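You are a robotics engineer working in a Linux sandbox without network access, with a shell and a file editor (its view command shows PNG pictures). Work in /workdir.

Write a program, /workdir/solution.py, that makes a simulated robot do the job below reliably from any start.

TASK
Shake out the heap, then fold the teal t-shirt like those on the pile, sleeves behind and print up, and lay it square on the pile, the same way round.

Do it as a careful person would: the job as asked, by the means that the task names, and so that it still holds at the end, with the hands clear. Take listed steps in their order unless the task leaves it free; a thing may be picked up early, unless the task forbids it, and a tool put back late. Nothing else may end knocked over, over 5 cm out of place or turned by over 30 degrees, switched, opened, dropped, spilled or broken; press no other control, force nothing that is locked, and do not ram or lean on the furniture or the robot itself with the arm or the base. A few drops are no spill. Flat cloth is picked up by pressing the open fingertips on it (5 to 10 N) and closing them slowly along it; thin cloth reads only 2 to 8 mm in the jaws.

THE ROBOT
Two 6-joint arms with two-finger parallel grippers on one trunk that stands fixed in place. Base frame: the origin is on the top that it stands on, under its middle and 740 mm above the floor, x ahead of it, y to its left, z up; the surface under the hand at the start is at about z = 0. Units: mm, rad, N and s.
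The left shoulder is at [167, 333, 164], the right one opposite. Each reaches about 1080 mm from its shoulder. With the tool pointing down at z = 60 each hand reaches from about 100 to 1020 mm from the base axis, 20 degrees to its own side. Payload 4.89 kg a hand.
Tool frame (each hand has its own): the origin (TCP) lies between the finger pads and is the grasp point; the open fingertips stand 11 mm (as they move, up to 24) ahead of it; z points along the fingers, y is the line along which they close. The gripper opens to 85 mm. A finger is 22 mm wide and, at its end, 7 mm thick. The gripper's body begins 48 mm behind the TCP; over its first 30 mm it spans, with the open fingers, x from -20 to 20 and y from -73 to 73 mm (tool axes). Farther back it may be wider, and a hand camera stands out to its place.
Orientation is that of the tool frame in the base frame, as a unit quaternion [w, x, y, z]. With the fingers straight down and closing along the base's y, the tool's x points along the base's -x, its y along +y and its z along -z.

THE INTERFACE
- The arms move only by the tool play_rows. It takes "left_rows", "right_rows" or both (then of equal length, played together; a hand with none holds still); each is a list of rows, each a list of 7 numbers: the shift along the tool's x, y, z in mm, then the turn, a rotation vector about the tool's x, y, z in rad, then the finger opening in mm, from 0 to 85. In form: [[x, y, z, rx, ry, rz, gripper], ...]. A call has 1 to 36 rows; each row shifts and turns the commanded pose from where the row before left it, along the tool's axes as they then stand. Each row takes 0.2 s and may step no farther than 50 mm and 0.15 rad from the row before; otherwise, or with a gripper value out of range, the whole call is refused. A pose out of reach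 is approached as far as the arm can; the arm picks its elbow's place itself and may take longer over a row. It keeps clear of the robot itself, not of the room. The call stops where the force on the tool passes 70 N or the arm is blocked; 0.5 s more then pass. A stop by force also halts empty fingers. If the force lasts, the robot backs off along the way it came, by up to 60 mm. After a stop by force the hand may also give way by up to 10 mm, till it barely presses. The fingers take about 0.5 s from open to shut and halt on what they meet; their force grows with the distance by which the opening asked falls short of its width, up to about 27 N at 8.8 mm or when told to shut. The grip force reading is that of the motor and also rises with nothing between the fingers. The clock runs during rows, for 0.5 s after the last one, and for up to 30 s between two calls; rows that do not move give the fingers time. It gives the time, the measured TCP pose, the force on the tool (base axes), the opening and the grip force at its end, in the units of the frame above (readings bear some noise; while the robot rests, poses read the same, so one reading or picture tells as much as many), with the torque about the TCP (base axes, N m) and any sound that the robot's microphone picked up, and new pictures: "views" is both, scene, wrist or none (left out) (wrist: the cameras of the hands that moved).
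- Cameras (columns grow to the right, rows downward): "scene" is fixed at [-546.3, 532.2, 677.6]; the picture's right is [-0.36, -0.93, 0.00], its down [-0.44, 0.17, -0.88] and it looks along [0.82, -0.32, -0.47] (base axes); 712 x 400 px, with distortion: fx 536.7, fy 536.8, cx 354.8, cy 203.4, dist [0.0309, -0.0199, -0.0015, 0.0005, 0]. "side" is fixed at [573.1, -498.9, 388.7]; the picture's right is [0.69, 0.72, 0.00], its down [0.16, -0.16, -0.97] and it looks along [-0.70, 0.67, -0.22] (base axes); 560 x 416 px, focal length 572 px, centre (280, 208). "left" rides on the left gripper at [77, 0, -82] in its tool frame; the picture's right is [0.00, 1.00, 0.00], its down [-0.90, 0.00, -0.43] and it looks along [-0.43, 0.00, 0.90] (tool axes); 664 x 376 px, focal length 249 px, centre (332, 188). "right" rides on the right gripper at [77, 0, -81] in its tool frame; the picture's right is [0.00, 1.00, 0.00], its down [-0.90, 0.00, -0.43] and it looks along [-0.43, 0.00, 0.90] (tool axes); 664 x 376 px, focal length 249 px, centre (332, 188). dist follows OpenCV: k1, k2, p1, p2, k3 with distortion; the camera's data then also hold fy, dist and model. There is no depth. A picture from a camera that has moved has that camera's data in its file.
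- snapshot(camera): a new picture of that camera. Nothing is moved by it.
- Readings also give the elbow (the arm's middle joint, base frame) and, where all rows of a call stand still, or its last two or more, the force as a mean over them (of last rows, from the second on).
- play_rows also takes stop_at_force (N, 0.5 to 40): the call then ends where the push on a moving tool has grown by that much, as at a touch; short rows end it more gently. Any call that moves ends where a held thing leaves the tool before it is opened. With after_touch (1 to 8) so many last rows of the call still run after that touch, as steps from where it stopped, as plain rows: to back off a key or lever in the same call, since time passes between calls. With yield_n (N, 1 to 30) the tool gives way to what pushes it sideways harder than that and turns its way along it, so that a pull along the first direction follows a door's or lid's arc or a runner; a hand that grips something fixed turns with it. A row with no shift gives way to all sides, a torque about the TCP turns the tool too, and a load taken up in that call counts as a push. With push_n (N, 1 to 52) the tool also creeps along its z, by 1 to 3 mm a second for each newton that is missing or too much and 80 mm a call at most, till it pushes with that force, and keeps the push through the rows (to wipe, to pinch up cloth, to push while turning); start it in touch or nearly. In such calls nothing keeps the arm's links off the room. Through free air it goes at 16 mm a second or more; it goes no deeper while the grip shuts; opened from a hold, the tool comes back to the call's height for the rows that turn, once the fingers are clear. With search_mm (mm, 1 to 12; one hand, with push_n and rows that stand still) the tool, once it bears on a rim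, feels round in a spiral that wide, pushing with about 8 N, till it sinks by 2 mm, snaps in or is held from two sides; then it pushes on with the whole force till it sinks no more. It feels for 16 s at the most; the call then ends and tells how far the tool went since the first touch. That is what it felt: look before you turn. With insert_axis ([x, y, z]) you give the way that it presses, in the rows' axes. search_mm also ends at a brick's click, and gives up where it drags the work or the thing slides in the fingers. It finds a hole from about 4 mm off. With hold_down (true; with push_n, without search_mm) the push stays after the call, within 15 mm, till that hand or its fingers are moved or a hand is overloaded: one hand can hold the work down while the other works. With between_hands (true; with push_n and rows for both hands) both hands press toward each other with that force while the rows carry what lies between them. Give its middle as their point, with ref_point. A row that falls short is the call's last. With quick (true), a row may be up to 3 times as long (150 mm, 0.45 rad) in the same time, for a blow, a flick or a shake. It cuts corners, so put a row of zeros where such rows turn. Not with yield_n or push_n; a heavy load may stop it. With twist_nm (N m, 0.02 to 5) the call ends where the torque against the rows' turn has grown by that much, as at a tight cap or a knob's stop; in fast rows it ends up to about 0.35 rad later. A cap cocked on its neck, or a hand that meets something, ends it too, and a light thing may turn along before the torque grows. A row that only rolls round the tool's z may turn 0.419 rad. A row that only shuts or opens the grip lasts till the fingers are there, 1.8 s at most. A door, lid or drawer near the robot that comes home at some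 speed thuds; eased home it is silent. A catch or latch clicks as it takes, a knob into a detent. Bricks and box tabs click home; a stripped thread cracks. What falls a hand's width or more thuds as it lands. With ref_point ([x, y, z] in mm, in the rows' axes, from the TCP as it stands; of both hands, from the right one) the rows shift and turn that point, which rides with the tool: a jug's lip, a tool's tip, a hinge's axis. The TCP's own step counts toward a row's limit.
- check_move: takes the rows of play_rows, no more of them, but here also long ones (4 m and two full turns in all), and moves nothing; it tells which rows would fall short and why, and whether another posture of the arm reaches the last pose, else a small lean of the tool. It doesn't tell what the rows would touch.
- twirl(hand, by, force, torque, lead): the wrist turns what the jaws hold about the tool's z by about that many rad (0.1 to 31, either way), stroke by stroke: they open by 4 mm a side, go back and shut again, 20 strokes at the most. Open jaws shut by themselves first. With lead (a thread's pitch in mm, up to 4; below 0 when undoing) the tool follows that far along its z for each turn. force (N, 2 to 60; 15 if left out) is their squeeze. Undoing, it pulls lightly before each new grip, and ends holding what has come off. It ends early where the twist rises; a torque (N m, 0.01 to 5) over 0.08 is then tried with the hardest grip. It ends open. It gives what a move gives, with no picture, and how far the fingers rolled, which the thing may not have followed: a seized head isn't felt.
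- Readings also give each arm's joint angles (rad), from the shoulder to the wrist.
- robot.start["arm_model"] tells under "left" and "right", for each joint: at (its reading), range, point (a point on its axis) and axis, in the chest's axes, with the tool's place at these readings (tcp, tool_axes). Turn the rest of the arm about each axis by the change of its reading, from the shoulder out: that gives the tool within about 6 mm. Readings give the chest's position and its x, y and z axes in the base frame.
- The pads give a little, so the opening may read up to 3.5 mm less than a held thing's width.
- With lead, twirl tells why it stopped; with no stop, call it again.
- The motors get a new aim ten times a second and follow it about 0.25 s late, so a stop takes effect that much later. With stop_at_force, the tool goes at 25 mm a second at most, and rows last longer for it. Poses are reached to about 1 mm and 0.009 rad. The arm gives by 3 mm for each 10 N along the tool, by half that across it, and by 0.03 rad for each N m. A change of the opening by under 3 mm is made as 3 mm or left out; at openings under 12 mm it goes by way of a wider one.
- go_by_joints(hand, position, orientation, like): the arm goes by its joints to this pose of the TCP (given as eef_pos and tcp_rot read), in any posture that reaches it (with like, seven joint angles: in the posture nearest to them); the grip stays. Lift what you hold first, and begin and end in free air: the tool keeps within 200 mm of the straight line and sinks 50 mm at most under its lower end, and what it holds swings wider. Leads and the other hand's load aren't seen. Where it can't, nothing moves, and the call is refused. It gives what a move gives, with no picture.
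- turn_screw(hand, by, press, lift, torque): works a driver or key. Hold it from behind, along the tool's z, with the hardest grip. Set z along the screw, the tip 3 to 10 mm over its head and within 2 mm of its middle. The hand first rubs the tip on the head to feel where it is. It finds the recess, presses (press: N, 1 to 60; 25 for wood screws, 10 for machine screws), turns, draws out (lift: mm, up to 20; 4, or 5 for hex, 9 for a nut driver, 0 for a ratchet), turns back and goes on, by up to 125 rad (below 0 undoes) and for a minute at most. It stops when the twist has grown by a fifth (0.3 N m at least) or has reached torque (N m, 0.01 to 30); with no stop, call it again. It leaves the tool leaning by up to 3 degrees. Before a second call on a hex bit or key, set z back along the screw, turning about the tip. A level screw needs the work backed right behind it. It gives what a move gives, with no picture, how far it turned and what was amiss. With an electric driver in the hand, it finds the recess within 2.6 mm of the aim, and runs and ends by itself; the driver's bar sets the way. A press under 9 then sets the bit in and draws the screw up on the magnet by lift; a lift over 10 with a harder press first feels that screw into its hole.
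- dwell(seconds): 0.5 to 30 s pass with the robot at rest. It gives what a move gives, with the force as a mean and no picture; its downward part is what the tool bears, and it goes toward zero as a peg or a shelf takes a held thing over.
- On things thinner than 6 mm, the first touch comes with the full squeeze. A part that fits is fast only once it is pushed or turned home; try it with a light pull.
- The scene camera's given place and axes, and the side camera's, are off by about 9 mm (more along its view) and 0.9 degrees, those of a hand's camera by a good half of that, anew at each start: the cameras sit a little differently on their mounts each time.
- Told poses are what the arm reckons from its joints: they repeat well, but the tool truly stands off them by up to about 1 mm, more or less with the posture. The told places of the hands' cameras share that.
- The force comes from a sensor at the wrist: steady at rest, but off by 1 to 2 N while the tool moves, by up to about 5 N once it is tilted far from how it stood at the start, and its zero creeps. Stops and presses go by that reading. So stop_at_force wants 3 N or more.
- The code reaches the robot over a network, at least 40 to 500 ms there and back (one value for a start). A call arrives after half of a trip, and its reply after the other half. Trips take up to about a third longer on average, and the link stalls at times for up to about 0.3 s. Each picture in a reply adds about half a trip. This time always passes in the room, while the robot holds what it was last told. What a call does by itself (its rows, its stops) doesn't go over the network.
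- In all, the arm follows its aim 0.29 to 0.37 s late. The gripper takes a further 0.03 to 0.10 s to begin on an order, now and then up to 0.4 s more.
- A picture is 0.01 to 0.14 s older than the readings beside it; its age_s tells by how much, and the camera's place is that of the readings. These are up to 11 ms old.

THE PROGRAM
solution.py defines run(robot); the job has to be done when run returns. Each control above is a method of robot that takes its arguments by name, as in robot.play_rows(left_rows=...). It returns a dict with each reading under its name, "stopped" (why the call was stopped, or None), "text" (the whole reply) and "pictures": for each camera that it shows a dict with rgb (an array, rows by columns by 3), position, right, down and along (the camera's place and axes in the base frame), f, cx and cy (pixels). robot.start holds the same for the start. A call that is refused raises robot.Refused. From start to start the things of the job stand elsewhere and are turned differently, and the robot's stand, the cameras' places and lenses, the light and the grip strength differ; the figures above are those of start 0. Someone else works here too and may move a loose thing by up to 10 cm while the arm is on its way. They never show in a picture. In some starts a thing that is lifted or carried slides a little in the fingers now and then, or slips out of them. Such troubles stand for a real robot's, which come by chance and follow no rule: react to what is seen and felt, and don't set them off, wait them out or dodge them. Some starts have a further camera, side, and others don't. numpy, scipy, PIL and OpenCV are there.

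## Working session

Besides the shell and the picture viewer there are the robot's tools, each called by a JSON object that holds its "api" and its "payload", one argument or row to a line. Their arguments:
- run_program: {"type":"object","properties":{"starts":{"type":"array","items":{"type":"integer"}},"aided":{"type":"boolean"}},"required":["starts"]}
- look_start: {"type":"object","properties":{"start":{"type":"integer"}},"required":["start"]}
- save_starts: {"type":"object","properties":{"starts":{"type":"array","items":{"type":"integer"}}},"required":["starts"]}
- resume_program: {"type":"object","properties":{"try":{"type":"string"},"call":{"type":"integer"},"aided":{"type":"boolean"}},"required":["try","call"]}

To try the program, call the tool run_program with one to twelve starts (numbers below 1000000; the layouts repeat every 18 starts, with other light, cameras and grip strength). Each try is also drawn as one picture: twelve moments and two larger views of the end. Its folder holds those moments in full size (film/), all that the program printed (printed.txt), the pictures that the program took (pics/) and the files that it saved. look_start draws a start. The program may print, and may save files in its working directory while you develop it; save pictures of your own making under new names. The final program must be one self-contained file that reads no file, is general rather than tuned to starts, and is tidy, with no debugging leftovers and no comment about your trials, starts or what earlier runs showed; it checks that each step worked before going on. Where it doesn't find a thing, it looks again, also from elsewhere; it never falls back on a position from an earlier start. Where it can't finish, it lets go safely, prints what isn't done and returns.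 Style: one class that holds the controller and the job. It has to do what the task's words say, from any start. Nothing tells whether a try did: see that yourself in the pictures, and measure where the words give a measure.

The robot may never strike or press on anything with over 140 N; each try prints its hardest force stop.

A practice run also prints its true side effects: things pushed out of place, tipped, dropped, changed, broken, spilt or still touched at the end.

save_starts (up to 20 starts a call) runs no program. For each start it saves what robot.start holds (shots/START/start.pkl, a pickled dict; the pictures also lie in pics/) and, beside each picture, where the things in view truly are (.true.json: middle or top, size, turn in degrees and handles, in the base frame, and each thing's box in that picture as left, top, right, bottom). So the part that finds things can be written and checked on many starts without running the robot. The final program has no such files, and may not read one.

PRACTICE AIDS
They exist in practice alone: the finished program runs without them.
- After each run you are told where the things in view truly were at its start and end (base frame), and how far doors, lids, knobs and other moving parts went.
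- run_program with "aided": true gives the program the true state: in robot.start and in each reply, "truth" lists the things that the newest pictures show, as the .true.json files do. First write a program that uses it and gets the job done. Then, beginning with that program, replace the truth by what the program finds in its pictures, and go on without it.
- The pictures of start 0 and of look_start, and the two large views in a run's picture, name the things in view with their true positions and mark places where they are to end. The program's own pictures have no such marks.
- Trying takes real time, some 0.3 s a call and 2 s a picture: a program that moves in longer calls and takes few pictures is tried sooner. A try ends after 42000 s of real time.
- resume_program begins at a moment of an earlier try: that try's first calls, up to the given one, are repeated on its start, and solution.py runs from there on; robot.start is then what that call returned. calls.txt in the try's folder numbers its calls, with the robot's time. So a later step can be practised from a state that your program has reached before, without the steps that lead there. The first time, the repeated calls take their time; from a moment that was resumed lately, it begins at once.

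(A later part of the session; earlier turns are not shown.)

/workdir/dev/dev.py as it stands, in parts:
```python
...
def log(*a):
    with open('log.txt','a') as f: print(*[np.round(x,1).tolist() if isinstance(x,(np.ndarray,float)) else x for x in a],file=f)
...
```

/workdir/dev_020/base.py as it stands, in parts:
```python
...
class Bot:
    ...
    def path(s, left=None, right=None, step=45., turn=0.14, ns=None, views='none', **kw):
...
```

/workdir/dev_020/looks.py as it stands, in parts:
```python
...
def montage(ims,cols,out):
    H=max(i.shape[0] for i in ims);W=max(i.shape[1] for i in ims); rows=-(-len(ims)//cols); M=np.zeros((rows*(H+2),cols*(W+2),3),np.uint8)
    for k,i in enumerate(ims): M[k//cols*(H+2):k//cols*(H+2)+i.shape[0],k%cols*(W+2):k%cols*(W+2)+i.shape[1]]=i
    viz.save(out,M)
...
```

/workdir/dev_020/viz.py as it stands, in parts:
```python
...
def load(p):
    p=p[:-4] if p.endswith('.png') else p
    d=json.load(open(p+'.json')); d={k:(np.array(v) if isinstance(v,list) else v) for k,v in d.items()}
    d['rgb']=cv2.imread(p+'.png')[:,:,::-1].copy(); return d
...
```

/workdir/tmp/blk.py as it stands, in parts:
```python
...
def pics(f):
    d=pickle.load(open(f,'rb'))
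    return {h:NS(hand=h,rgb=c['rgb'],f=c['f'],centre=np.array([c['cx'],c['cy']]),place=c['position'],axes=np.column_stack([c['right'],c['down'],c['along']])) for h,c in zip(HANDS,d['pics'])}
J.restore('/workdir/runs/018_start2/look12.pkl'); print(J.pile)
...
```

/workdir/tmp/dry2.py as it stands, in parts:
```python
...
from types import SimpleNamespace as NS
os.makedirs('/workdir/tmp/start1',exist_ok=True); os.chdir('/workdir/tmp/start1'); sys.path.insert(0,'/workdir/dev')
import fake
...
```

```bash
cd /workdir
cat > dev/stages.py <<'E'
"""stages.py out run:start,start ... : flat / fold / fold / half / end views, each turned into its own frame"""
import sys,glob,pickle,numpy as np,cv2
sys.path.insert(0,'/workdir/dev'); import looks
def ortho(pics,org,d,ur,vr,res,z):
    U,V=np.meshgrid(np.arange(*ur,res),np.arange(*vr,res),indexing='ij'); a=np.array([-d[1],d[0]])
    P=np.dstack([org+U[...,None]*d+V[...,None]*a,np.full(U.shape,z)]); best=np.full(U.shape,1e9); out=np.zeros(U.shape+(3,),'f4')
    for c in pics:
        q=P-c['position']; dep=np.maximum(q@c['along'],1); u=q@c['right']/dep; v=q@c['down']/dep; col=c['cx']+c['f']*u-.5; row=c['cy']+c['f']*v-.5; H,W=c['rgb'].shape[:2]
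        ok=(col>0)&(col<W-1)&(row>0)&(row<H-1)&((v<0.13)|((np.abs(u)<0.27)&(v<0.62))|(v<0.13+0.62*(np.abs(u)-0.62)))
        im=cv2.remap(c['rgb'].astype('f4'),col.astype('f4'),row.astype('f4'),cv2.INTER_CUBIC); s=c['rgb'][:200,150:500].reshape(-1,3).astype('f4'); im=im/np.median(s[np.ptp(s,axis=1)<0.3*s.max(1)],axis=0)*190
        cost=np.where(ok,np.linalg.norm(q,axis=-1),1e8); m=cost<best; out[m]=im[m]; best=np.minimum(best,cost)
    return (255*(out.clip(0,255)/255)**0.8).astype(np.uint8),lambda p:(int(((np.array(p[:2])-org)@a-vr[0])/res),int(((np.array(p[:2])-org)@d-ur[0])/res))
rows=[];res=float(sys.argv[2])
for arg in sys.argv[3:]:
  run,ss=arg.split(':')
  for s in ss.split(','):
    D=[pickle.load(open(f,'rb')) for f in sorted(glob.glob(f'/workdir/runs/{run}_start{s}/look*.pkl'))]
    hs=[i for i,d in enumerate(D) if d['label']=='half']
    for i in hs:
      fr=D[i]['self']['frame']; ims=[]
      for d,w in ((D[i-3],285),(D[i-1],135),(D[i],135)):
        im,px=ortho(d['pics'],fr.top,fr.down,(-30,510),(-w,w),res,3); im=im.copy()
        for v in (-104,0,104):
            for u in range(0,490,242): cv2.drawMarker(im,(int((v+w)/res),int((u+30)/res)),(255,255,0),0,5)
        ims.append(im)
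      cv2.putText(ims[0],s,(2,14),0,0.5,(255,0,0),1)
      p=D[i]['self']['pile']; e=[d for d in D[i+1:i+4] if d['label']=='end']
      if e:
        im,px=ortho(e[0]['pics'][1:2],p.centre,-p.axis,(-180,180),(-160,160),res/1.5,78); im=im.copy(); cv2.polylines(im,[np.array([px(q) for q in e[0]['lines'][0]])],True,(255,255,0),1); ims.append(im)
      H=min(i.shape[0] for i in ims); rows.append(np.hstack([i[:H] for i in ims]))
looks.montage(rows,2,sys.argv[1])
E
python3 dev/stages.py tmp/m.png 1.7 021:12,13,14,15,19,43
```

```text
(no output)
```

View /workdir/tmp/m.png

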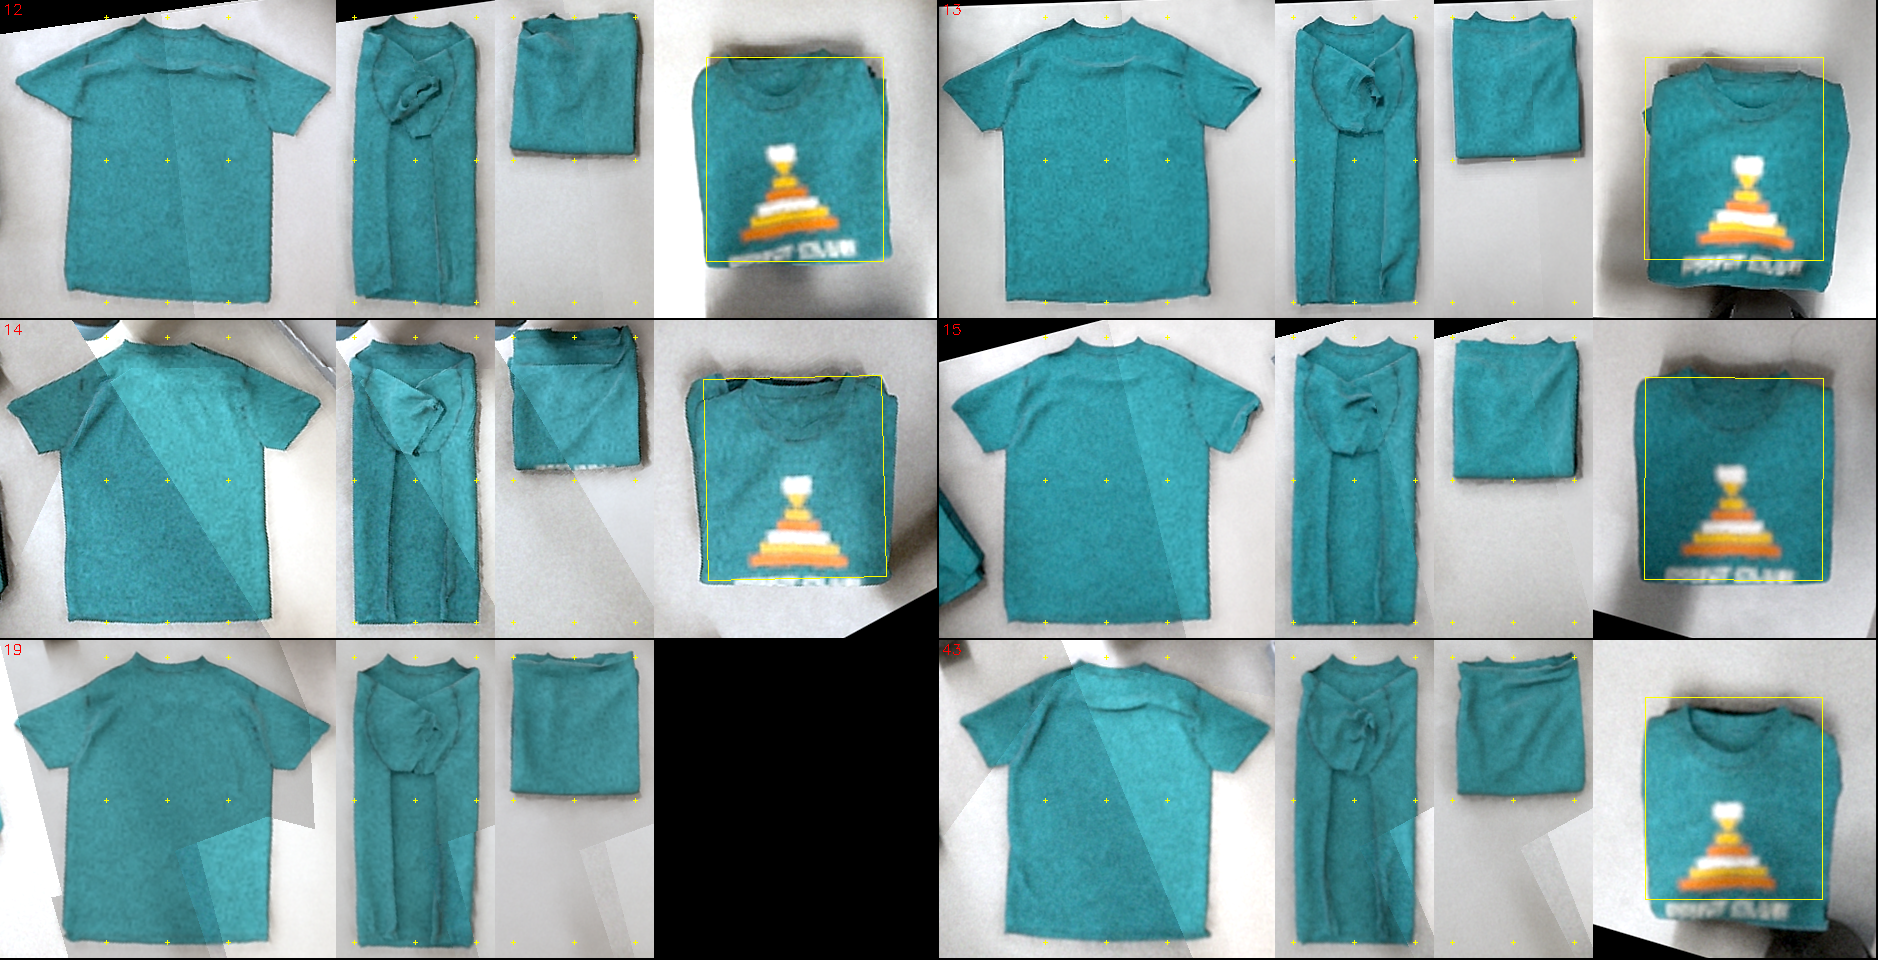

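```bash
cd /workdir; cat > dev/spans.py <<'E'
import sys,glob,re,numpy as np
for d in sorted(glob.glob(f'/workdir/runs/{sys.argv[1]}_start*'),key=lambda d:int(d.split('start')[1])):
    T=None; out=[]; act=''; info=''; L=open(d+'/log.txt').read().split('\n'); cur=None
    for l in L:
        if l.startswith('   T'): T=np.array(eval(l.split()[1]))
        elif l.startswith('sleeves'): info='S'+'/'.join(re.findall(r'float64\(0\.(\d+)',l)) if 'float' in l else ''
        elif l.startswith('hem ('): info+='H'+l[5:].split(',')[0]
        elif l.startswith('>>'): act=l[3:].replace('lay_by_','')[:5]
        elif l.startswith('PINCH') and T is not None and act in('cuffs','diago','open_','draw_'):
            P=[np.array(eval(x))[:2] for x in re.findall(r'\[[^\]]*\]',l)]; k=[np.linalg.norm(T[:,:2]-p,axis=1) for p in P]
            cur=f"{info} {act[:4]}("+','.join(('hHcC'[x.argmin()]+'%d'%x.min()) for x in k); out.append(cur)
        elif l.startswith('PINCH'): out.append(act[:4]); cur=None
        elif l.startswith('#') and cur:
            m=re.findall(r'[lr]:\[([^\]]*)\]',l); a,b=[np.array(eval(x)) for x in m]
            if 495<a[2]<520 and 495<b[2]<520: out[-1]=cur+')%d'%np.linalg.norm(a[:2]-b[:2])
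        elif l.startswith('TROUBLE'): out.append('!')
    print(d.split('start')[1]+':',' | '.join(out))
E
python3 dev/spans.py 021
```

```text
12:  draw(c75 |  open(c5,h21)559 | S86 cuff(C14,c6)500 | H17 cuff(c9,C12)540 | unfo | fold | fold | fold | put_
13:  draw(c76 |  open(c109,h11)490 |  open(h17,C6)414 | S82H23 cuff(C5,c7)558 | unfo | H26 cuff(c5,C7)556 | unfo | fold | fold | fold | put_ | ! | H13 draw(c11 |  open(H42,c91)488 |  open(h72,C9)433 | !
14:  draw(c74 |  open(c111,h22)503 |  open(h19,C13)411 | S8H14 cuff(C11,c9)538 | unfo | H15 cuff(c4,C14)541 | unfo | fold | fold | fold | put_
15:  draw(C33 |  open(C23,H11)473 | S86 cuff(C8,c16)495 | unfo | H11 cuff(c14,C12)518 | unfo | fold | fold | fold | put_
16:  draw(C34 |  open(C56,H11)468 | S87 cuff(C60,c15)507 | S72H11 cuff(H19,C71)489 |  open(H11,c17)413 | S75H17 cuff(c13,C15)555 | unfo | fold | ! | ! | ! | ! | H15 draw(H160 | ! | H15 draw(H237 | ! | H15 draw(H95 | ! | S73 cuff(C139,c13)379 | H16 diag(c26,h45)520 | !
17:  draw(C40 |  open(C36,H10)447 |  open(C43,h22)306 | H23 diag(h19,c58)484 | S82 cuff(c75,C16)393 | H20 diag(C11,H17)591 | S84 cuff(c14,C40)498 | H8 cuff(C30,c15)499 |  open(c8,H20)408 | !
18:  draw(C32 |  open(c12,C30)474 | H19 diag(C51,H19)495 | S72 cuff(C57,c9)487 | H6 diag(c7,h10)604 | S84 cuff(C15,c39)511 | unfo | S85H13 cuff(c9,C11)502 | unfo | ! |  open(C11,h22)397 | !
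19:  draw(C40 |  open(C28,H12)455 | S88 cuff(C24,c15)479 |  open(c15,H10)397 | H14 diag(C11,H13)595 | S84 cuff(c14,C9)551 | H15 cuff(C16,c13)539 | H12 cuff(c12,C8)563 | unfo | fold | fold | fold | put_ | ! | !
21:  draw(h11 |  open(H14,h41)305 | S85 cuff(C170,c13)472 | H14 diag(c13,h8 | ! | H14 diag(c13,h10)581 | ! |  draw(c38 |  open(h21,c43)527 | S88 cuff(C14,c44)489 | unfo | S79H14 cuff(c50,C16)486 | unfo | S71H14 cuff(C23,c7)513 | H17 cuff(C18,c10)538 | !
22:  draw(C33 |  open(C34,c13)458 |  open(c9,H15)409 | S85H11 cuff(C11,c30)511 | unfo | S74H28 diag(C15,H18)595 | S79 cuff(C14,c12)540 | unfo | S71H11 cuff(c7,C13)552 | unfo | fold | ! | ! | ! | !
28:  draw(C32 |  open(H15,C22)468 | S9 cuff(C38,c14)498 | H15 cuff(c13,C62)512 | ! |  draw(c65 |  open(c177,h26)353 |  open(h17,c114)549 |  open(c116,h35)545 |  open(h54,c127)525 |  open(c116,C16)408 | !
43:  draw(c82 |  open(c125,h22)480 |  open(C17,h8)409 | S86 cuff(C19,c7)546 | unfo | H10 cuff(c10,C16)546 | unfo | fold | fold | fold | put_ | !
```

```bash
cd /workdir; ls dev tmp | head -100; wc -l dev/*.py
```

```text
dev:
a_arm.py
b_see.py
base.py
build.sh
c_shirt.py
close.py
core.py
d_job.py
dev.py
e1.py
e2.py
e3.py
e4.py
e5.py
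e6.py
e7.py
fake.py
hooks.py
kin.py
looks.py
mont.py
spans.py
stages.py
viz.py
x1.py
x2.py
x3.py
x4.py

tmp:
a.png
b.png
blk.py
cal.pkl
cal.py
cal2.py
cal3.py
cm.py
cm2.py
cmP.pkl
d1.txt
d2.txt
dry.py
dry2.py
dry3.py
m.png
m2.png
masks.pkl
match.py
mk_views.py
mount.pkl
o1
o2
p1.py
pol.py
solution_011.py
start1
t1.py
t2.py
t3.py
tee.py
tee2.py
tee3.py
views9.pkl
   447 dev/a_arm.py
   264 dev/b_see.py
   131 dev/base.py
   171 dev/c_shirt.py
     9 dev/close.py
   371 dev/core.py
   418 dev/d_job.py
    83 dev/dev.py
    12 dev/e1.py
    13 dev/e2.py
    31 dev/e3.py
    78 dev/e4.py
    28 dev/e5.py
   107 dev/e6.py
    15 dev/e7.py
    30 dev/fake.py
    21 dev/hooks.py
    33 dev/kin.py
    43 dev/looks.py
    13 dev/mont.py
    17 dev/spans.py
    31 dev/stages.py
    26 dev/viz.py
     9 dev/x1.py
    10 dev/x2.py
    15 dev/x3.py
    29 dev/x4.py
  2455 total
```

```bash
cd /workdir; cat dev/a_arm.py
```

```text
"""Shakes out a heaped t-shirt, folds it and lays it on the pile of folded ones.

A hand's pose is [x, y, z, yaw, lean x, lean y, opening]: the place of the shut fingertips (mm), the turn
about the vertical and the way the fingers point off straight down (degrees), and the finger opening (mm).
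Pictures are spread over a grid on the table, on which all things are found.
"""
import itertools
from functools import partial
from types import SimpleNamespace

import cv2
import numpy as np
from scipy.optimize import least_squares
from scipy.spatial.transform import Rotation

HANDS = ("left", "right")
SIDE = {"left": 1.0, "right": -1.0}
X, Y, Z, YAW, LEAN_X, LEAN_Y, GRIP = range(7)
LEAN, TURNS = slice(LEAN_X, GRIP), slice(YAW, GRIP)
TIP = 24.0
BERTH = np.array([-5] * 13 + [0] * 10 + [42] * 7 + [0] * 3)
CELL = 2.0
GRID_X, GRID_Y = np.meshgrid(np.arange(0, 860, CELL), np.arange(-640, 780, CELL), indexing="ij")
# Half of the flat shirt's outline: distance down from the top of the neck, and sideways from the middle (mm).
OUTLINE = np.array([(16, 0), (11, 35), (0, 55), (43, 153), (116, 274), (208, 222), (199, 178), (270, 177), (484, 173), (484, 0)], float)
NAPE, NECK, SHOULDER, CUFF, ARMPIT, WAIST, HEM, HEM_MIDDLE = 0, 2, 3, 4, 6, 7, 8, 9
LENGTH, WIDTH, LAYER = OUTLINE[HEM, 0], 2 * OUTLINE[HEM, 1], 1.3


def unit(v):
    v = np.asarray(v, float)
    return v / max(np.linalg.norm(v), 1e-9)


def across(v):
    return np.array([-v[1], v[0]])


def heading(degrees):
    return np.array([np.cos(np.radians(degrees)), np.sin(np.radians(degrees))])


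def bearing(v):
    return np.degrees(np.arctan2(v[1], v[0]))


def wrap(angle, near=0.0, period=360.0):
    return (angle - near + period / 2) % period - period / 2 + near


def apart(a, b):
    return np.linalg.norm(np.asarray(a)[..., :2] - np.asarray(b)[..., :2], axis=-1)


class Trouble(Exception):
    """A step did not come out as planned."""


# An outline that makes no sense shows as one of the last two.
MISHAPS = (Trouble, ValueError, IndexError)


class ShirtFolder:
    def __init__(self, robot):
        self.robot = robot
        self.state = robot.start
        self.base = {h: np.array(robot.start["arm_model"][h]["point"][0][:2], float) for h in HANDS}
        self.grip = {h: min(85.0, self.width(h)) for h in HANDS}
        self.random = np.random.default_rng(0)
        self.mount = {h: np.zeros(6) for h in HANDS}
        self.wall, self.shelf = 700.0, 690.0
        self.clutter = np.zeros(GRID_X.shape, bool)
        self.free = np.full(GRID_X.shape, 999.0)
        self.clutter_top = 62.0
        self.pile = None
        self.middle = 60.0
        self.site = None
        self.held = []

    # ------------------------------------------------------------------ the arms' model

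    @staticmethod
    def rotations(poses):
        poses = np.atleast_2d(poses)
        zero = np.zeros(len(poses))
        lean = Rotation.from_rotvec(np.radians(np.column_stack([poses[:, LEAN_Y], -poses[:, LEAN_X], zero])))
        spin = Rotation.from_rotvec(np.radians(np.column_stack([zero, zero, poses[:, YAW]])))
        return (lean * spin).as_matrix() @ np.diag([-1.0, 1.0, -1.0])

    @staticmethod
    def retreat(opening):
        """How far the open fingertips stand behind the shut ones."""
        return 57.0 * (1 - np.sqrt(1 - (max(opening / 2 - 5, 0) / 57.0) ** 2))

    def width(self, hand):
        return self.state[hand + "_grip_width"]

    def force(self, hand):
        return np.array(self.state[hand + "_ft_force"], float)

    def pose(self, hand):
        w, x, y, z = self.state[hand + "_tcp_rot"]
        rot = Rotation.from_quat([x, y, z, w]).as_matrix()
        tip = np.array(self.state[hand + "_eef_pos"], float) + TIP * rot[:, 2]
        lean = unit(rot[:2, 2]) * np.degrees(np.arccos(np.clip(-rot[2, 2], -1, 1)))
        upright = Rotation.from_rotvec(np.radians([-lean[1], lean[0], 0])).as_matrix() @ rot
        joints = np.degrees(self.state[hand + "_joint angles"])
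        yaw = wrap(bearing(-upright[:2, 0]), SIDE[hand] * (joints[-1] - joints[0]))
        return np.array([*tip, yaw, *lean, self.grip[hand]])

    def poses(self):
        return {h: self.pose(h) for h in HANDS}

    def skeleton(self, hand, poses):
        """Spheres that wrap the arm at these poses, and how far each pose is from a limit or a thing (mm)."""
        poses = np.atleast_2d(poses)
        side, up = SIDE[hand], np.array([0.0, 0.0, 1.0])
        tx, ty, tz = np.moveaxis(self.rotations(poses), 2, 0)
        tip = poses[:, :3]
        wrist = tip - (242 + TIP) * tz
        foot = np.array([*self.base[hand], 164.0])
        offset = wrist - foot
        rho = np.hypot(offset[:, 0], offset[:, 1])
        pan = np.arctan2(offset[:, 1], offset[:, 0]) + side * np.arcsin(np.minimum(134 / rho, 1))
        out = np.column_stack([np.cos(pan), np.sin(pan), 0 * pan])
        inward = side * np.cross(out, up)
        link = side * np.cross(inward, tz)
        link /= np.linalg.norm(link, axis=1, keepdims=True)
        knuckle = wrist - 100 * link
        r, h = ((knuckle - foot) * out).sum(1), knuckle[:, 2] - foot[2]
        span = np.hypot(r, h)
        rise = np.arctan2(r, h) - np.arccos(np.clip((425 ** 2 + span ** 2 - 392 ** 2) / (850 * span), -1, 1))
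        elbow = foot + 425 * (np.sin(rise)[:, None] * out + np.cos(rise)[:, None] * up)
        cuff, shoulder = knuckle - 127 * inward, foot + 138 * inward
        roll = wrap(np.degrees(np.arctan2((link * ty).sum(1), -(link * tx).sum(1))), np.degrees(pan) - poses[:, YAW])
        half = poses[:, GRIP, None] / 2
        tool = [(tip - 22 * tz + k * (half + 4) * ty, 16) for k in (-1, 1)]
        tool += [(tip - 55 * tz + k * (20 + 0.8 * half) * ty, 21) for k in (-1, 1)]
        tool += [(tip - 80 * tz + k * (16 + 0.7 * half) * ty, 30) for k in (-1, 1)]
        tool += [(tip - 112 * tz + 84 * tx, 34), (tip - 135 * tz + 50 * tx, 22)]
        tool += [(tip - d * tz, 44) for d in (135, 180, 225, 275)] + [(wrist - 50 * link, 44)]
        fore = [(knuckle - 10 * link, 46), (knuckle - 65 * inward, 44), (cuff, 48)]
        fore += [(cuff + (elbow - cuff) * t, 42 + 14 * t) for t in (0.17, 0.34, 0.5, 0.67, 0.84, 1.0)]
        upper = [(elbow + 70 * inward, 60), (elbow + 145 * inward, 62)]
        upper += [(shoulder + (elbow - foot) * t, 48) for t in (0.17, 0.34, 0.5, 0.67, 0.84)]
        upper += [(shoulder + 10 * inward, 64), (foot + 70 * inward, 62), (foot + 0 * out, 64), (foot - 110 * up + 0 * out, 76)]
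        parts = tool + fore + upper
        centres = np.stack([c for c, _ in parts], 1)
        radii = np.array([r for _, r in parts], float)
        n, m = len(tool), len(tool) + len(fore)
        own = np.minimum(self.gap(centres[:, :n + 1], radii[:n + 1], centres[:, m + 2:], (radii + 0.5 * BERTH)[m + 2:]),
                         self.gap(centres[:, :n - 1], radii[:n - 1], centres[:, n + 3:m], radii[n + 3:m]))
        own = np.minimum(own, self.gap(centres[:, 6:8], radii[6:8], centres[:, n + 2:n + 3], radii[n + 2:n + 3]))
        post = np.array([[[-0.08 * z, 0.0, z] for z in range(40, 960, 70)]])
        things = np.hypot(self.lookup(self.free, centres[:, :n]), np.maximum(centres[:, :n, 2] - self.clutter_top, 0))
        margins = [own - 12, 808 - span, span - 165, rho - 175, 3 * (168 - np.abs(roll)),
                   self.gap(centres[:, :m + 2], radii[:m + 2], post, np.full(post.shape[1], 50.0)) - 10,
                   (things - radii[:n]).min(1) + 4, (centres[:, 2:m, 2] - radii[2:m]).min(1),
                   self.wall - 8 - (centres[..., 0] + radii).max(1),
                   self.shelf - 8 - (centres[..., 1] + radii).max(1)]
        return centres, radii + BERTH, np.min(margins, 0)

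    @staticmethod
    def gap(a, ra, b, rb):
        distance = np.linalg.norm(a[..., :, None, :] - b[..., None, :, :], axis=-1)
        return (distance - ra[:, None] - rb).min((-1, -2))

    def room(self, poses):
        """The room (mm) of the left arm, of the right arm and between the two, at each pair of poses."""
        (a, ra, ma), (b, rb, mb) = (self.skeleton(h, poses[h]) for h in HANDS)
        return np.array(np.broadcast_arrays(ma, mb, self.gap(a, ra, b, rb) - 15))

    def clearance(self, tracks):
        """The least room that the arms have along these waypoints, a tight first one left aside."""
        room = self.room(self.sample(tracks, 45.0, 12.0))
        return (room[:, 1:] - np.minimum(room[:, :1], 0)).min()

    def ease(self, tracks, others=None):
        """These waypoints with the hands turned and leant just as far as it takes to give the arms room."""
        tracks = {h: np.array(t, float) for h, t in tracks.items()}
        still = {h: (others or self.poses())[h] for h in HANDS if h not in tracks}
        scale = np.array([22.0, 11.0, 11.0])
        best = np.zeros((len(tracks), 3))
        for i in range(len(next(iter(tracks.values())))):
            before = best
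            off_base = np.array([[0, *unit(self.base[h] - t[i, :2]) * max(270 - apart(t[i], self.base[h]), 0) / 60] for h, t in tracks.items()])
            for spread in (0.0, 1.6, 1.1, 0.7, 0.45, 0.3, 0.18):
                tries = best + spread * self.random.normal(size=(70 if spread else 3, *best.shape))
                tries[:3] = best, 0.5 * best, off_base
                poses = {h: t[i] + np.pad(tries[:, k] * scale, ((0, 0), (3, 1))) for k, (h, t) in enumerate(tracks.items())}
                lack = np.maximum(11 - self.room({**still, **poses}), 0)
                cost = (lack ** 2).sum(0) / 5 + (tries ** 2 + 0.6 * (tries - before) ** 2).sum((1, 2))
                best = tries[cost.argmin()]
                if cost.min() < 1.5:
                    break
            for k, track in enumerate(tracks.values()):
                track[i, TURNS] += best[k] * scale
        return {h: list(t) for h, t in tracks.items()}

    # ------------------------------------------------------------------ motion

    def complete(self, tracks, start=None):
        """Both hands' waypoints from where they stand; a hand with none, or with fewer, holds still."""
        count = max(len(t) for t in tracks.values())
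        full = {}
        for hand, pose in (start or self.poses()).items():
            track = [pose, *tracks.get(hand, [])]
            full[hand] = np.array(track + track[-1:] * (count + 1 - len(track)), float)
        return full

    @staticmethod
    def sample(tracks, step, turn):
        change = np.array([np.diff(t, axis=0) for t in tracks.values()])
        spin, tilt = np.abs(change[..., YAW]), np.linalg.norm(change[..., LEAN], axis=2)
        swing = np.sqrt(spin ** 2 + tilt ** 2 + 0.8 * spin * tilt)
        length = np.linalg.norm(change[..., :3], axis=2) + TIP * np.radians(tilt + 0.6 * spin)
        counts = np.ceil(np.maximum(length / step, swing / turn).max(0) - 1e-6).clip(1).astype(int)
        times = np.concatenate([[0]] + [i + np.arange(1, n + 1) / n for i, n in enumerate(counts)])
        return {h: np.column_stack([np.interp(times, np.arange(len(t)), c) for c in t.T]) for h, t in tracks.items()}

    def rows(self, tracks, step, turn):
        rows = {}
        for hand, poses in self.sample(tracks, step, turn).items():
            rot = self.rotations(poses)
            tcp = poses[:, :3] - TIP * rot[:, :, 2]
            shift = np.einsum("nji,nj->ni", rot[:-1], np.diff(tcp, axis=0))
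            twist = Rotation.from_matrix(rot[:-1].transpose(0, 2, 1) @ rot[1:]).as_rotvec()
            rows[hand + "_rows"] = np.column_stack([shift, twist, poses[1:, GRIP].clip(0, 85)]).tolist()
        return rows

    def permitted(self, tracks):
        """Whether the robot itself finds these waypoints in reach."""
        full = self.complete(tracks)
        for step in (80, 120, 200, 400):
            rows = self.rows(full, step, step / 4)
            if len(rows["left_rows"]) <= 36:
                break
        try:
            reply = self.robot.check_move(**{k: v[:36] for k, v in rows.items()})
        except self.robot.Refused:
            return True
        return not any("fall short" in key for key in reply)

    def play(self, tracks, step=110.0, turn=20.0, views="none", check=True, **options):
        """Moves the hands through their waypoints, `step` mm and `turn` degrees a row at most."""
        full = self.complete(tracks)
        if check and self.clearance(full) < -8:
            raise Trouble("no clear way for the arms")
        if step > 48 or turn > 8:
            options["quick"] = True
        rows = self.rows({h: full[h] for h in tracks}, step, turn)
        count = len(next(iter(rows.values())))
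        for first in range(0, count, 36):
            part = {k: v[first:first + 36] for k, v in rows.items()}
            self.send(**part, views=views if first + 36 >= count else "none", **options)
            if self.state["stopped"]:
                break
        if self.state["stopped"] and "stop_at_force" not in options:
            raise Trouble(self.state["stopped"])
        if not options.keys() & {"stop_at_force", "push_n"}:
            if any(np.linalg.norm(self.pose(h)[:3] - full[h][-1, :3]) > 25 for h in tracks):
                raise Trouble("a hand fell short")

    def send(self, **call):
        try:
            self.state = self.robot.play_rows(**call)
        except self.robot.Refused as refusal:
            raise Trouble(f"a move was refused: {refusal}") from None
        self.grip.update({h: call[h + "_rows"][-1][-1] for h in HANDS if h + "_rows" in call})

    @staticmethod
    def vary(pose, shift=(), z=None, grip=None):
        pose = np.array(pose, float)
        pose[:len(shift)] += shift
        if z is not None:
            pose[Z] = z
        if grip is not None:
            pose[GRIP] = grip
        return pose

    def rest(self, hand):
        return np.array([420, 40 + 400 * SIDE[hand], 380, 0, 0, 0, 85.0])

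    def route(self, goals, height=150.0, patience=0):
        """A clear way to these poses that crosses the table no lower than `height`, or None."""
        now = self.poses()
        lift = {h: self.vary(now[h], z=max(now[h][Z], 60)) for h in goals}
        rise = {h: self.vary(now[h], z=max(now[h][Z], height)) for h in goals}
        over = {h: self.vary(goals[h], z=max(goals[h][Z], height)) for h in goals}
        home = {h: np.array([450, 30 + 300 * SIDE[h], 300, -20 * SIDE[h], 0, 0, now[h][GRIP]]) for h in goals}

        def detour(start):
            noise = [60, 60, 60, 25, 12, 12, 0] * self.random.normal(size=(len(goals), 7))
            via = {h: start[h] + (home[h] - start[h]) * self.random.random() + n for h, n in zip(goals, noise)}
            return {h: self.vary(pose, z=max(pose[Z], height)) for h, pose in via.items()}

        def ways():
            for stops in ([rise, over], [rise, home, over], [lift, over], [lift, home, over]):
                for order in [(None,) * 2] + list(itertools.product(goals, repeat=2)):
                    way = [stops[0]]
                    for start, end, first in zip(stops, stops[1:], order):
                        way += [{h: end[h] if first in (None, h) else start[h] for h in goals}, end]
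                    yield way + [goals]
            for _ in range(patience):
                yield [lift, detour(rise), detour(over), over, goals]

        refusals = 0
        for way in ways():
            way = [b for a, b in zip([now] + way, way) if any(np.abs(a[h] - b[h]).max() > 0.5 for h in goals)] or [goals]
            tracks = {h: [stop[h] for stop in way] for h in goals}
            if self.clearance(self.complete(tracks)) >= -3:
                if self.permitted(tracks):
                    return tracks
                refusals += 1
                if refusals > 3 + patience / 20:
                    break
        return None

    def travel(self, goals, views="none"):
        for tries_left in (1, 0):
            way = self.route(goals, 150 if tries_left else 260, patience=600)
            try:
                if way is None:
                    raise Trouble("no clear way for the arms")
                return self.play(way, step=130, turn=24, views=views)
            except Trouble:
                if not tries_left:
                    raise

    # ------------------------------------------------------------------ grasping

    @staticmethod
    def corner_spot(corner, depth=16.0, opening=38.0, floor=0.0):
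        """A place to gather a corner: the jaws close across it."""
        return SimpleNamespace(point=corner.point - depth * corner.outward, outward=corner.outward, opening=opening, layers=0, floor=floor)

    @staticmethod
    def edge_spot(edge, outward, layers, depth, beyond=7.0, floor=0.0):
        """A place to take all layers of an edge: one finger pins them `depth` inside it, the other sweeps them in."""
        return SimpleNamespace(point=edge - depth * outward, outward=outward, opening=depth + beyond, layers=layers, floor=floor)

    def closing(self, spot, grasp, opening):
        """The pose at this opening on the way to a grasp, with the fingertips touching."""
        pose = self.vary(grasp, grip=opening)
        sideways = np.radians(np.linalg.norm(grasp[LEAN]))
        pose[Z] = spot.floor + 10 * np.sin(sideways) - self.retreat(opening) * np.cos(sideways)
        if spot.layers:
            gap = max(opening, 2.4 * LAYER * spot.layers - 3)
            tilt = np.arcsin(max(LAYER * spot.layers - 1.5, 0) / (gap + 7))
            pose[:2] += gap / 2 * np.cos(tilt) * spot.outward
            pose[Z] += LAYER * spot.layers - gap / 2 * np.sin(tilt)
            pose[LEAN] -= np.degrees(tilt) * spot.outward
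        return pose

    def grasp_options(self, hand, spot):
        """Postures in which this hand can pinch at the spot, the spheres round the arm in each, and their cost."""
        poses, cost = [], []
        pan = bearing(spot.point - self.base[hand]) + 15 * SIDE[hand]
        swings, leans = ((0, 12, -12), (0, 6, -6, 13, -13, 22, -22)) if spot.layers else ((0, 22, -22), (0, 12, -12, 24, -24, 36, -36))
        for flip, swing, lean in itertools.product((0, 180), swings, leans):
            yaw = wrap(bearing(spot.outward) + 90 * bool(spot.layers) + flip + swing, pan)
            poses.append([*(spot.point + 8 * np.sign(lean) * heading(yaw)), 0, yaw, *(lean * heading(yaw)), 0])
            cost.append((abs(lean) + abs(swing) * 1.2) * (2 if spot.layers else 1) + abs(yaw - pan) / 12)
        starts = np.array([self.closing(spot, np.array(pose), spot.opening) for pose in poses])
        centres, radii, margin = self.skeleton(hand, starts)
        keep = (margin > 0) & (self.skeleton(hand, starts + [0, 0, 60, 0, 0, 0, 0])[2] > 0)
        return np.array(poses)[keep], centres[keep], radii, (np.array(cost) - np.minimum(margin, 24) / 3)[keep]

    def plan_grasp(self, spots, sequel):
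        """Picks hands and postures for pinching at the spots so that the moves after it are possible too.

        sequel(shut, spot_of) gives those moves' waypoints from the poses of the shut hands, or None.
        """
        choices = []
        for order in itertools.permutations(HANDS, len(spots)):
            options = [self.grasp_options(h, spot) for h, spot in zip(order, spots)]
            if any(len(option[0]) == 0 for option in options):
                continue
            reach = sum(apart(spot.point, self.base[h]) for h, spot in zip(order, spots)) / 15
            if len(order) == 1:
                choices += [(cost + reach, order, [pose]) for pose, cost in zip(options[0][0], options[0][3])]
                continue
            (pa, a, ra, ca), (pb, b, rb, cb) = options
            room = self.gap(a[:, None], ra, b[None], rb) - 12
            choices += [(ca[i] + cb[j] + reach - min(room[i, j], 30) / 3, order, [pa[i], pb[j]]) for i, j in np.argwhere(room > 0)]
        tried = []
        for _, order, poses in sorted(choices, key=lambda choice: choice[0]):
            yaws = np.array([pose[YAW] for pose in poses])
            if sum(order == o and np.abs(yaws - y).max() < 90 for o, y in tried) >= 2:
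                continue
            tried.append((order, yaws))
            grasps, spot_of = dict(zip(order, poses)), dict(zip(order, spots))
            after = sequel({h: self.closing(spot_of[h], grasps[h], 0) for h in order}, spot_of)
            hover = {h: self.vary(self.closing(spot_of[h], grasps[h], spot_of[h].opening), (0, 0, 22)) if h in grasps
                     else self.rest(h) for h in HANDS}
            after = after and self.ease(after, hover)
            way = after and self.clearance(self.complete(after, hover)) > -3 and self.route(hover, patience=40)
            if way and self.permitted({h: way[h] + after.get(h, []) for h in HANDS}):
                return SimpleNamespace(grasps=grasps, spot_of=spot_of, way=way, tracks=after)
        return None

    def pinch(self, plan, press=7.0):
        """Sets the open fingertips down on the planned spots and closes them along the cloth."""
        self.play(plan.way, step=130, turn=24)
        strokes = {h: np.array([self.closing(spot, plan.grasps[h], spot.opening * part) for part in (1, 1, 0.8, 0.6, 0.4, 0.2, 0, 0)])
                   for h, spot in plan.spot_of.items()}
        high = list(strokes)
        for _ in range(2):
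            self.play({h: [self.vary(strokes[h][0], (0, 0, -1))] for h in high}, step=5.5, turn=8, check=False, stop_at_force=6)
            high = [h for h in strokes if self.pose(h)[Z] > strokes[h][0, Z] + 3 and self.force(h)[Z] < 2]
            if not high:
                break
        for hand, stroke in strokes.items():
            above = self.pose(hand)[Z] - stroke[0, Z]
            if above > 22:
                raise Trouble("something lies under the fingers")
            stroke[:, Z] += above
            stroke[::2, :2] += 1.3 * heading(stroke[0, YAW])
        self.play({h: list(stroke) for h, stroke in strokes.items()}, step=40, turn=8, check=False, push_n=press)
        self.check_hold(strokes)

    def check_hold(self, hands):
        if min(self.width(h) for h in hands) < 0.8:
            raise Trouble("the fingers hold no cloth")

    def release(self, wipes, gap=26.0):
        """Opens the fingers, draws each hand off along its wipe, which smooths the pinched bit, and lifts it."""
        tracks = {}
        for hand, wipe in wipes.items():
            now = self.vary(self.pose(hand), grip=self.width(hand) + gap)
            rise = gap / 2 * abs(np.radians(now[LEAN]) @ across(heading(now[YAW])))
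            tracks[hand] = [self.vary(now, (*wipe * part, rise + z)) for part, z in ((0.3, 0), (0.6, 1), (0.8, 3), (1, 12), (1, 45))]
        if self.clearance(self.complete(tracks)) < -3:
            tracks = self.ease(tracks)
        self.play(tracks, step=45, turn=8, check=False)

    def let_go(self):
        """Lowers whatever is held, opens the hands and lifts them clear."""
        holding = [h for h in HANDS if self.grip[h] < 10]
        if any(self.width(h) > 0.8 and self.pose(h)[Z] > 140 for h in holding):
            low = self.ease({h: [self.vary(self.pose(h), z=min(self.pose(h)[Z], 110))] for h in holding})
            if self.clearance(self.complete(low)) > -8:
                self.play(low, step=40, turn=8, check=False)
        if holding:
            self.play({h: [self.vary(self.pose(h), (0, 0, 4 * i), grip=50) for i in (1, 2, 3)] for h in holding},
                      step=40, turn=8, check=False)
        self.play(self.ease({h: [self.vary(p, z=max(p[Z], 160))] for h, p in self.poses().items()}), 45, 8, check=False)
```

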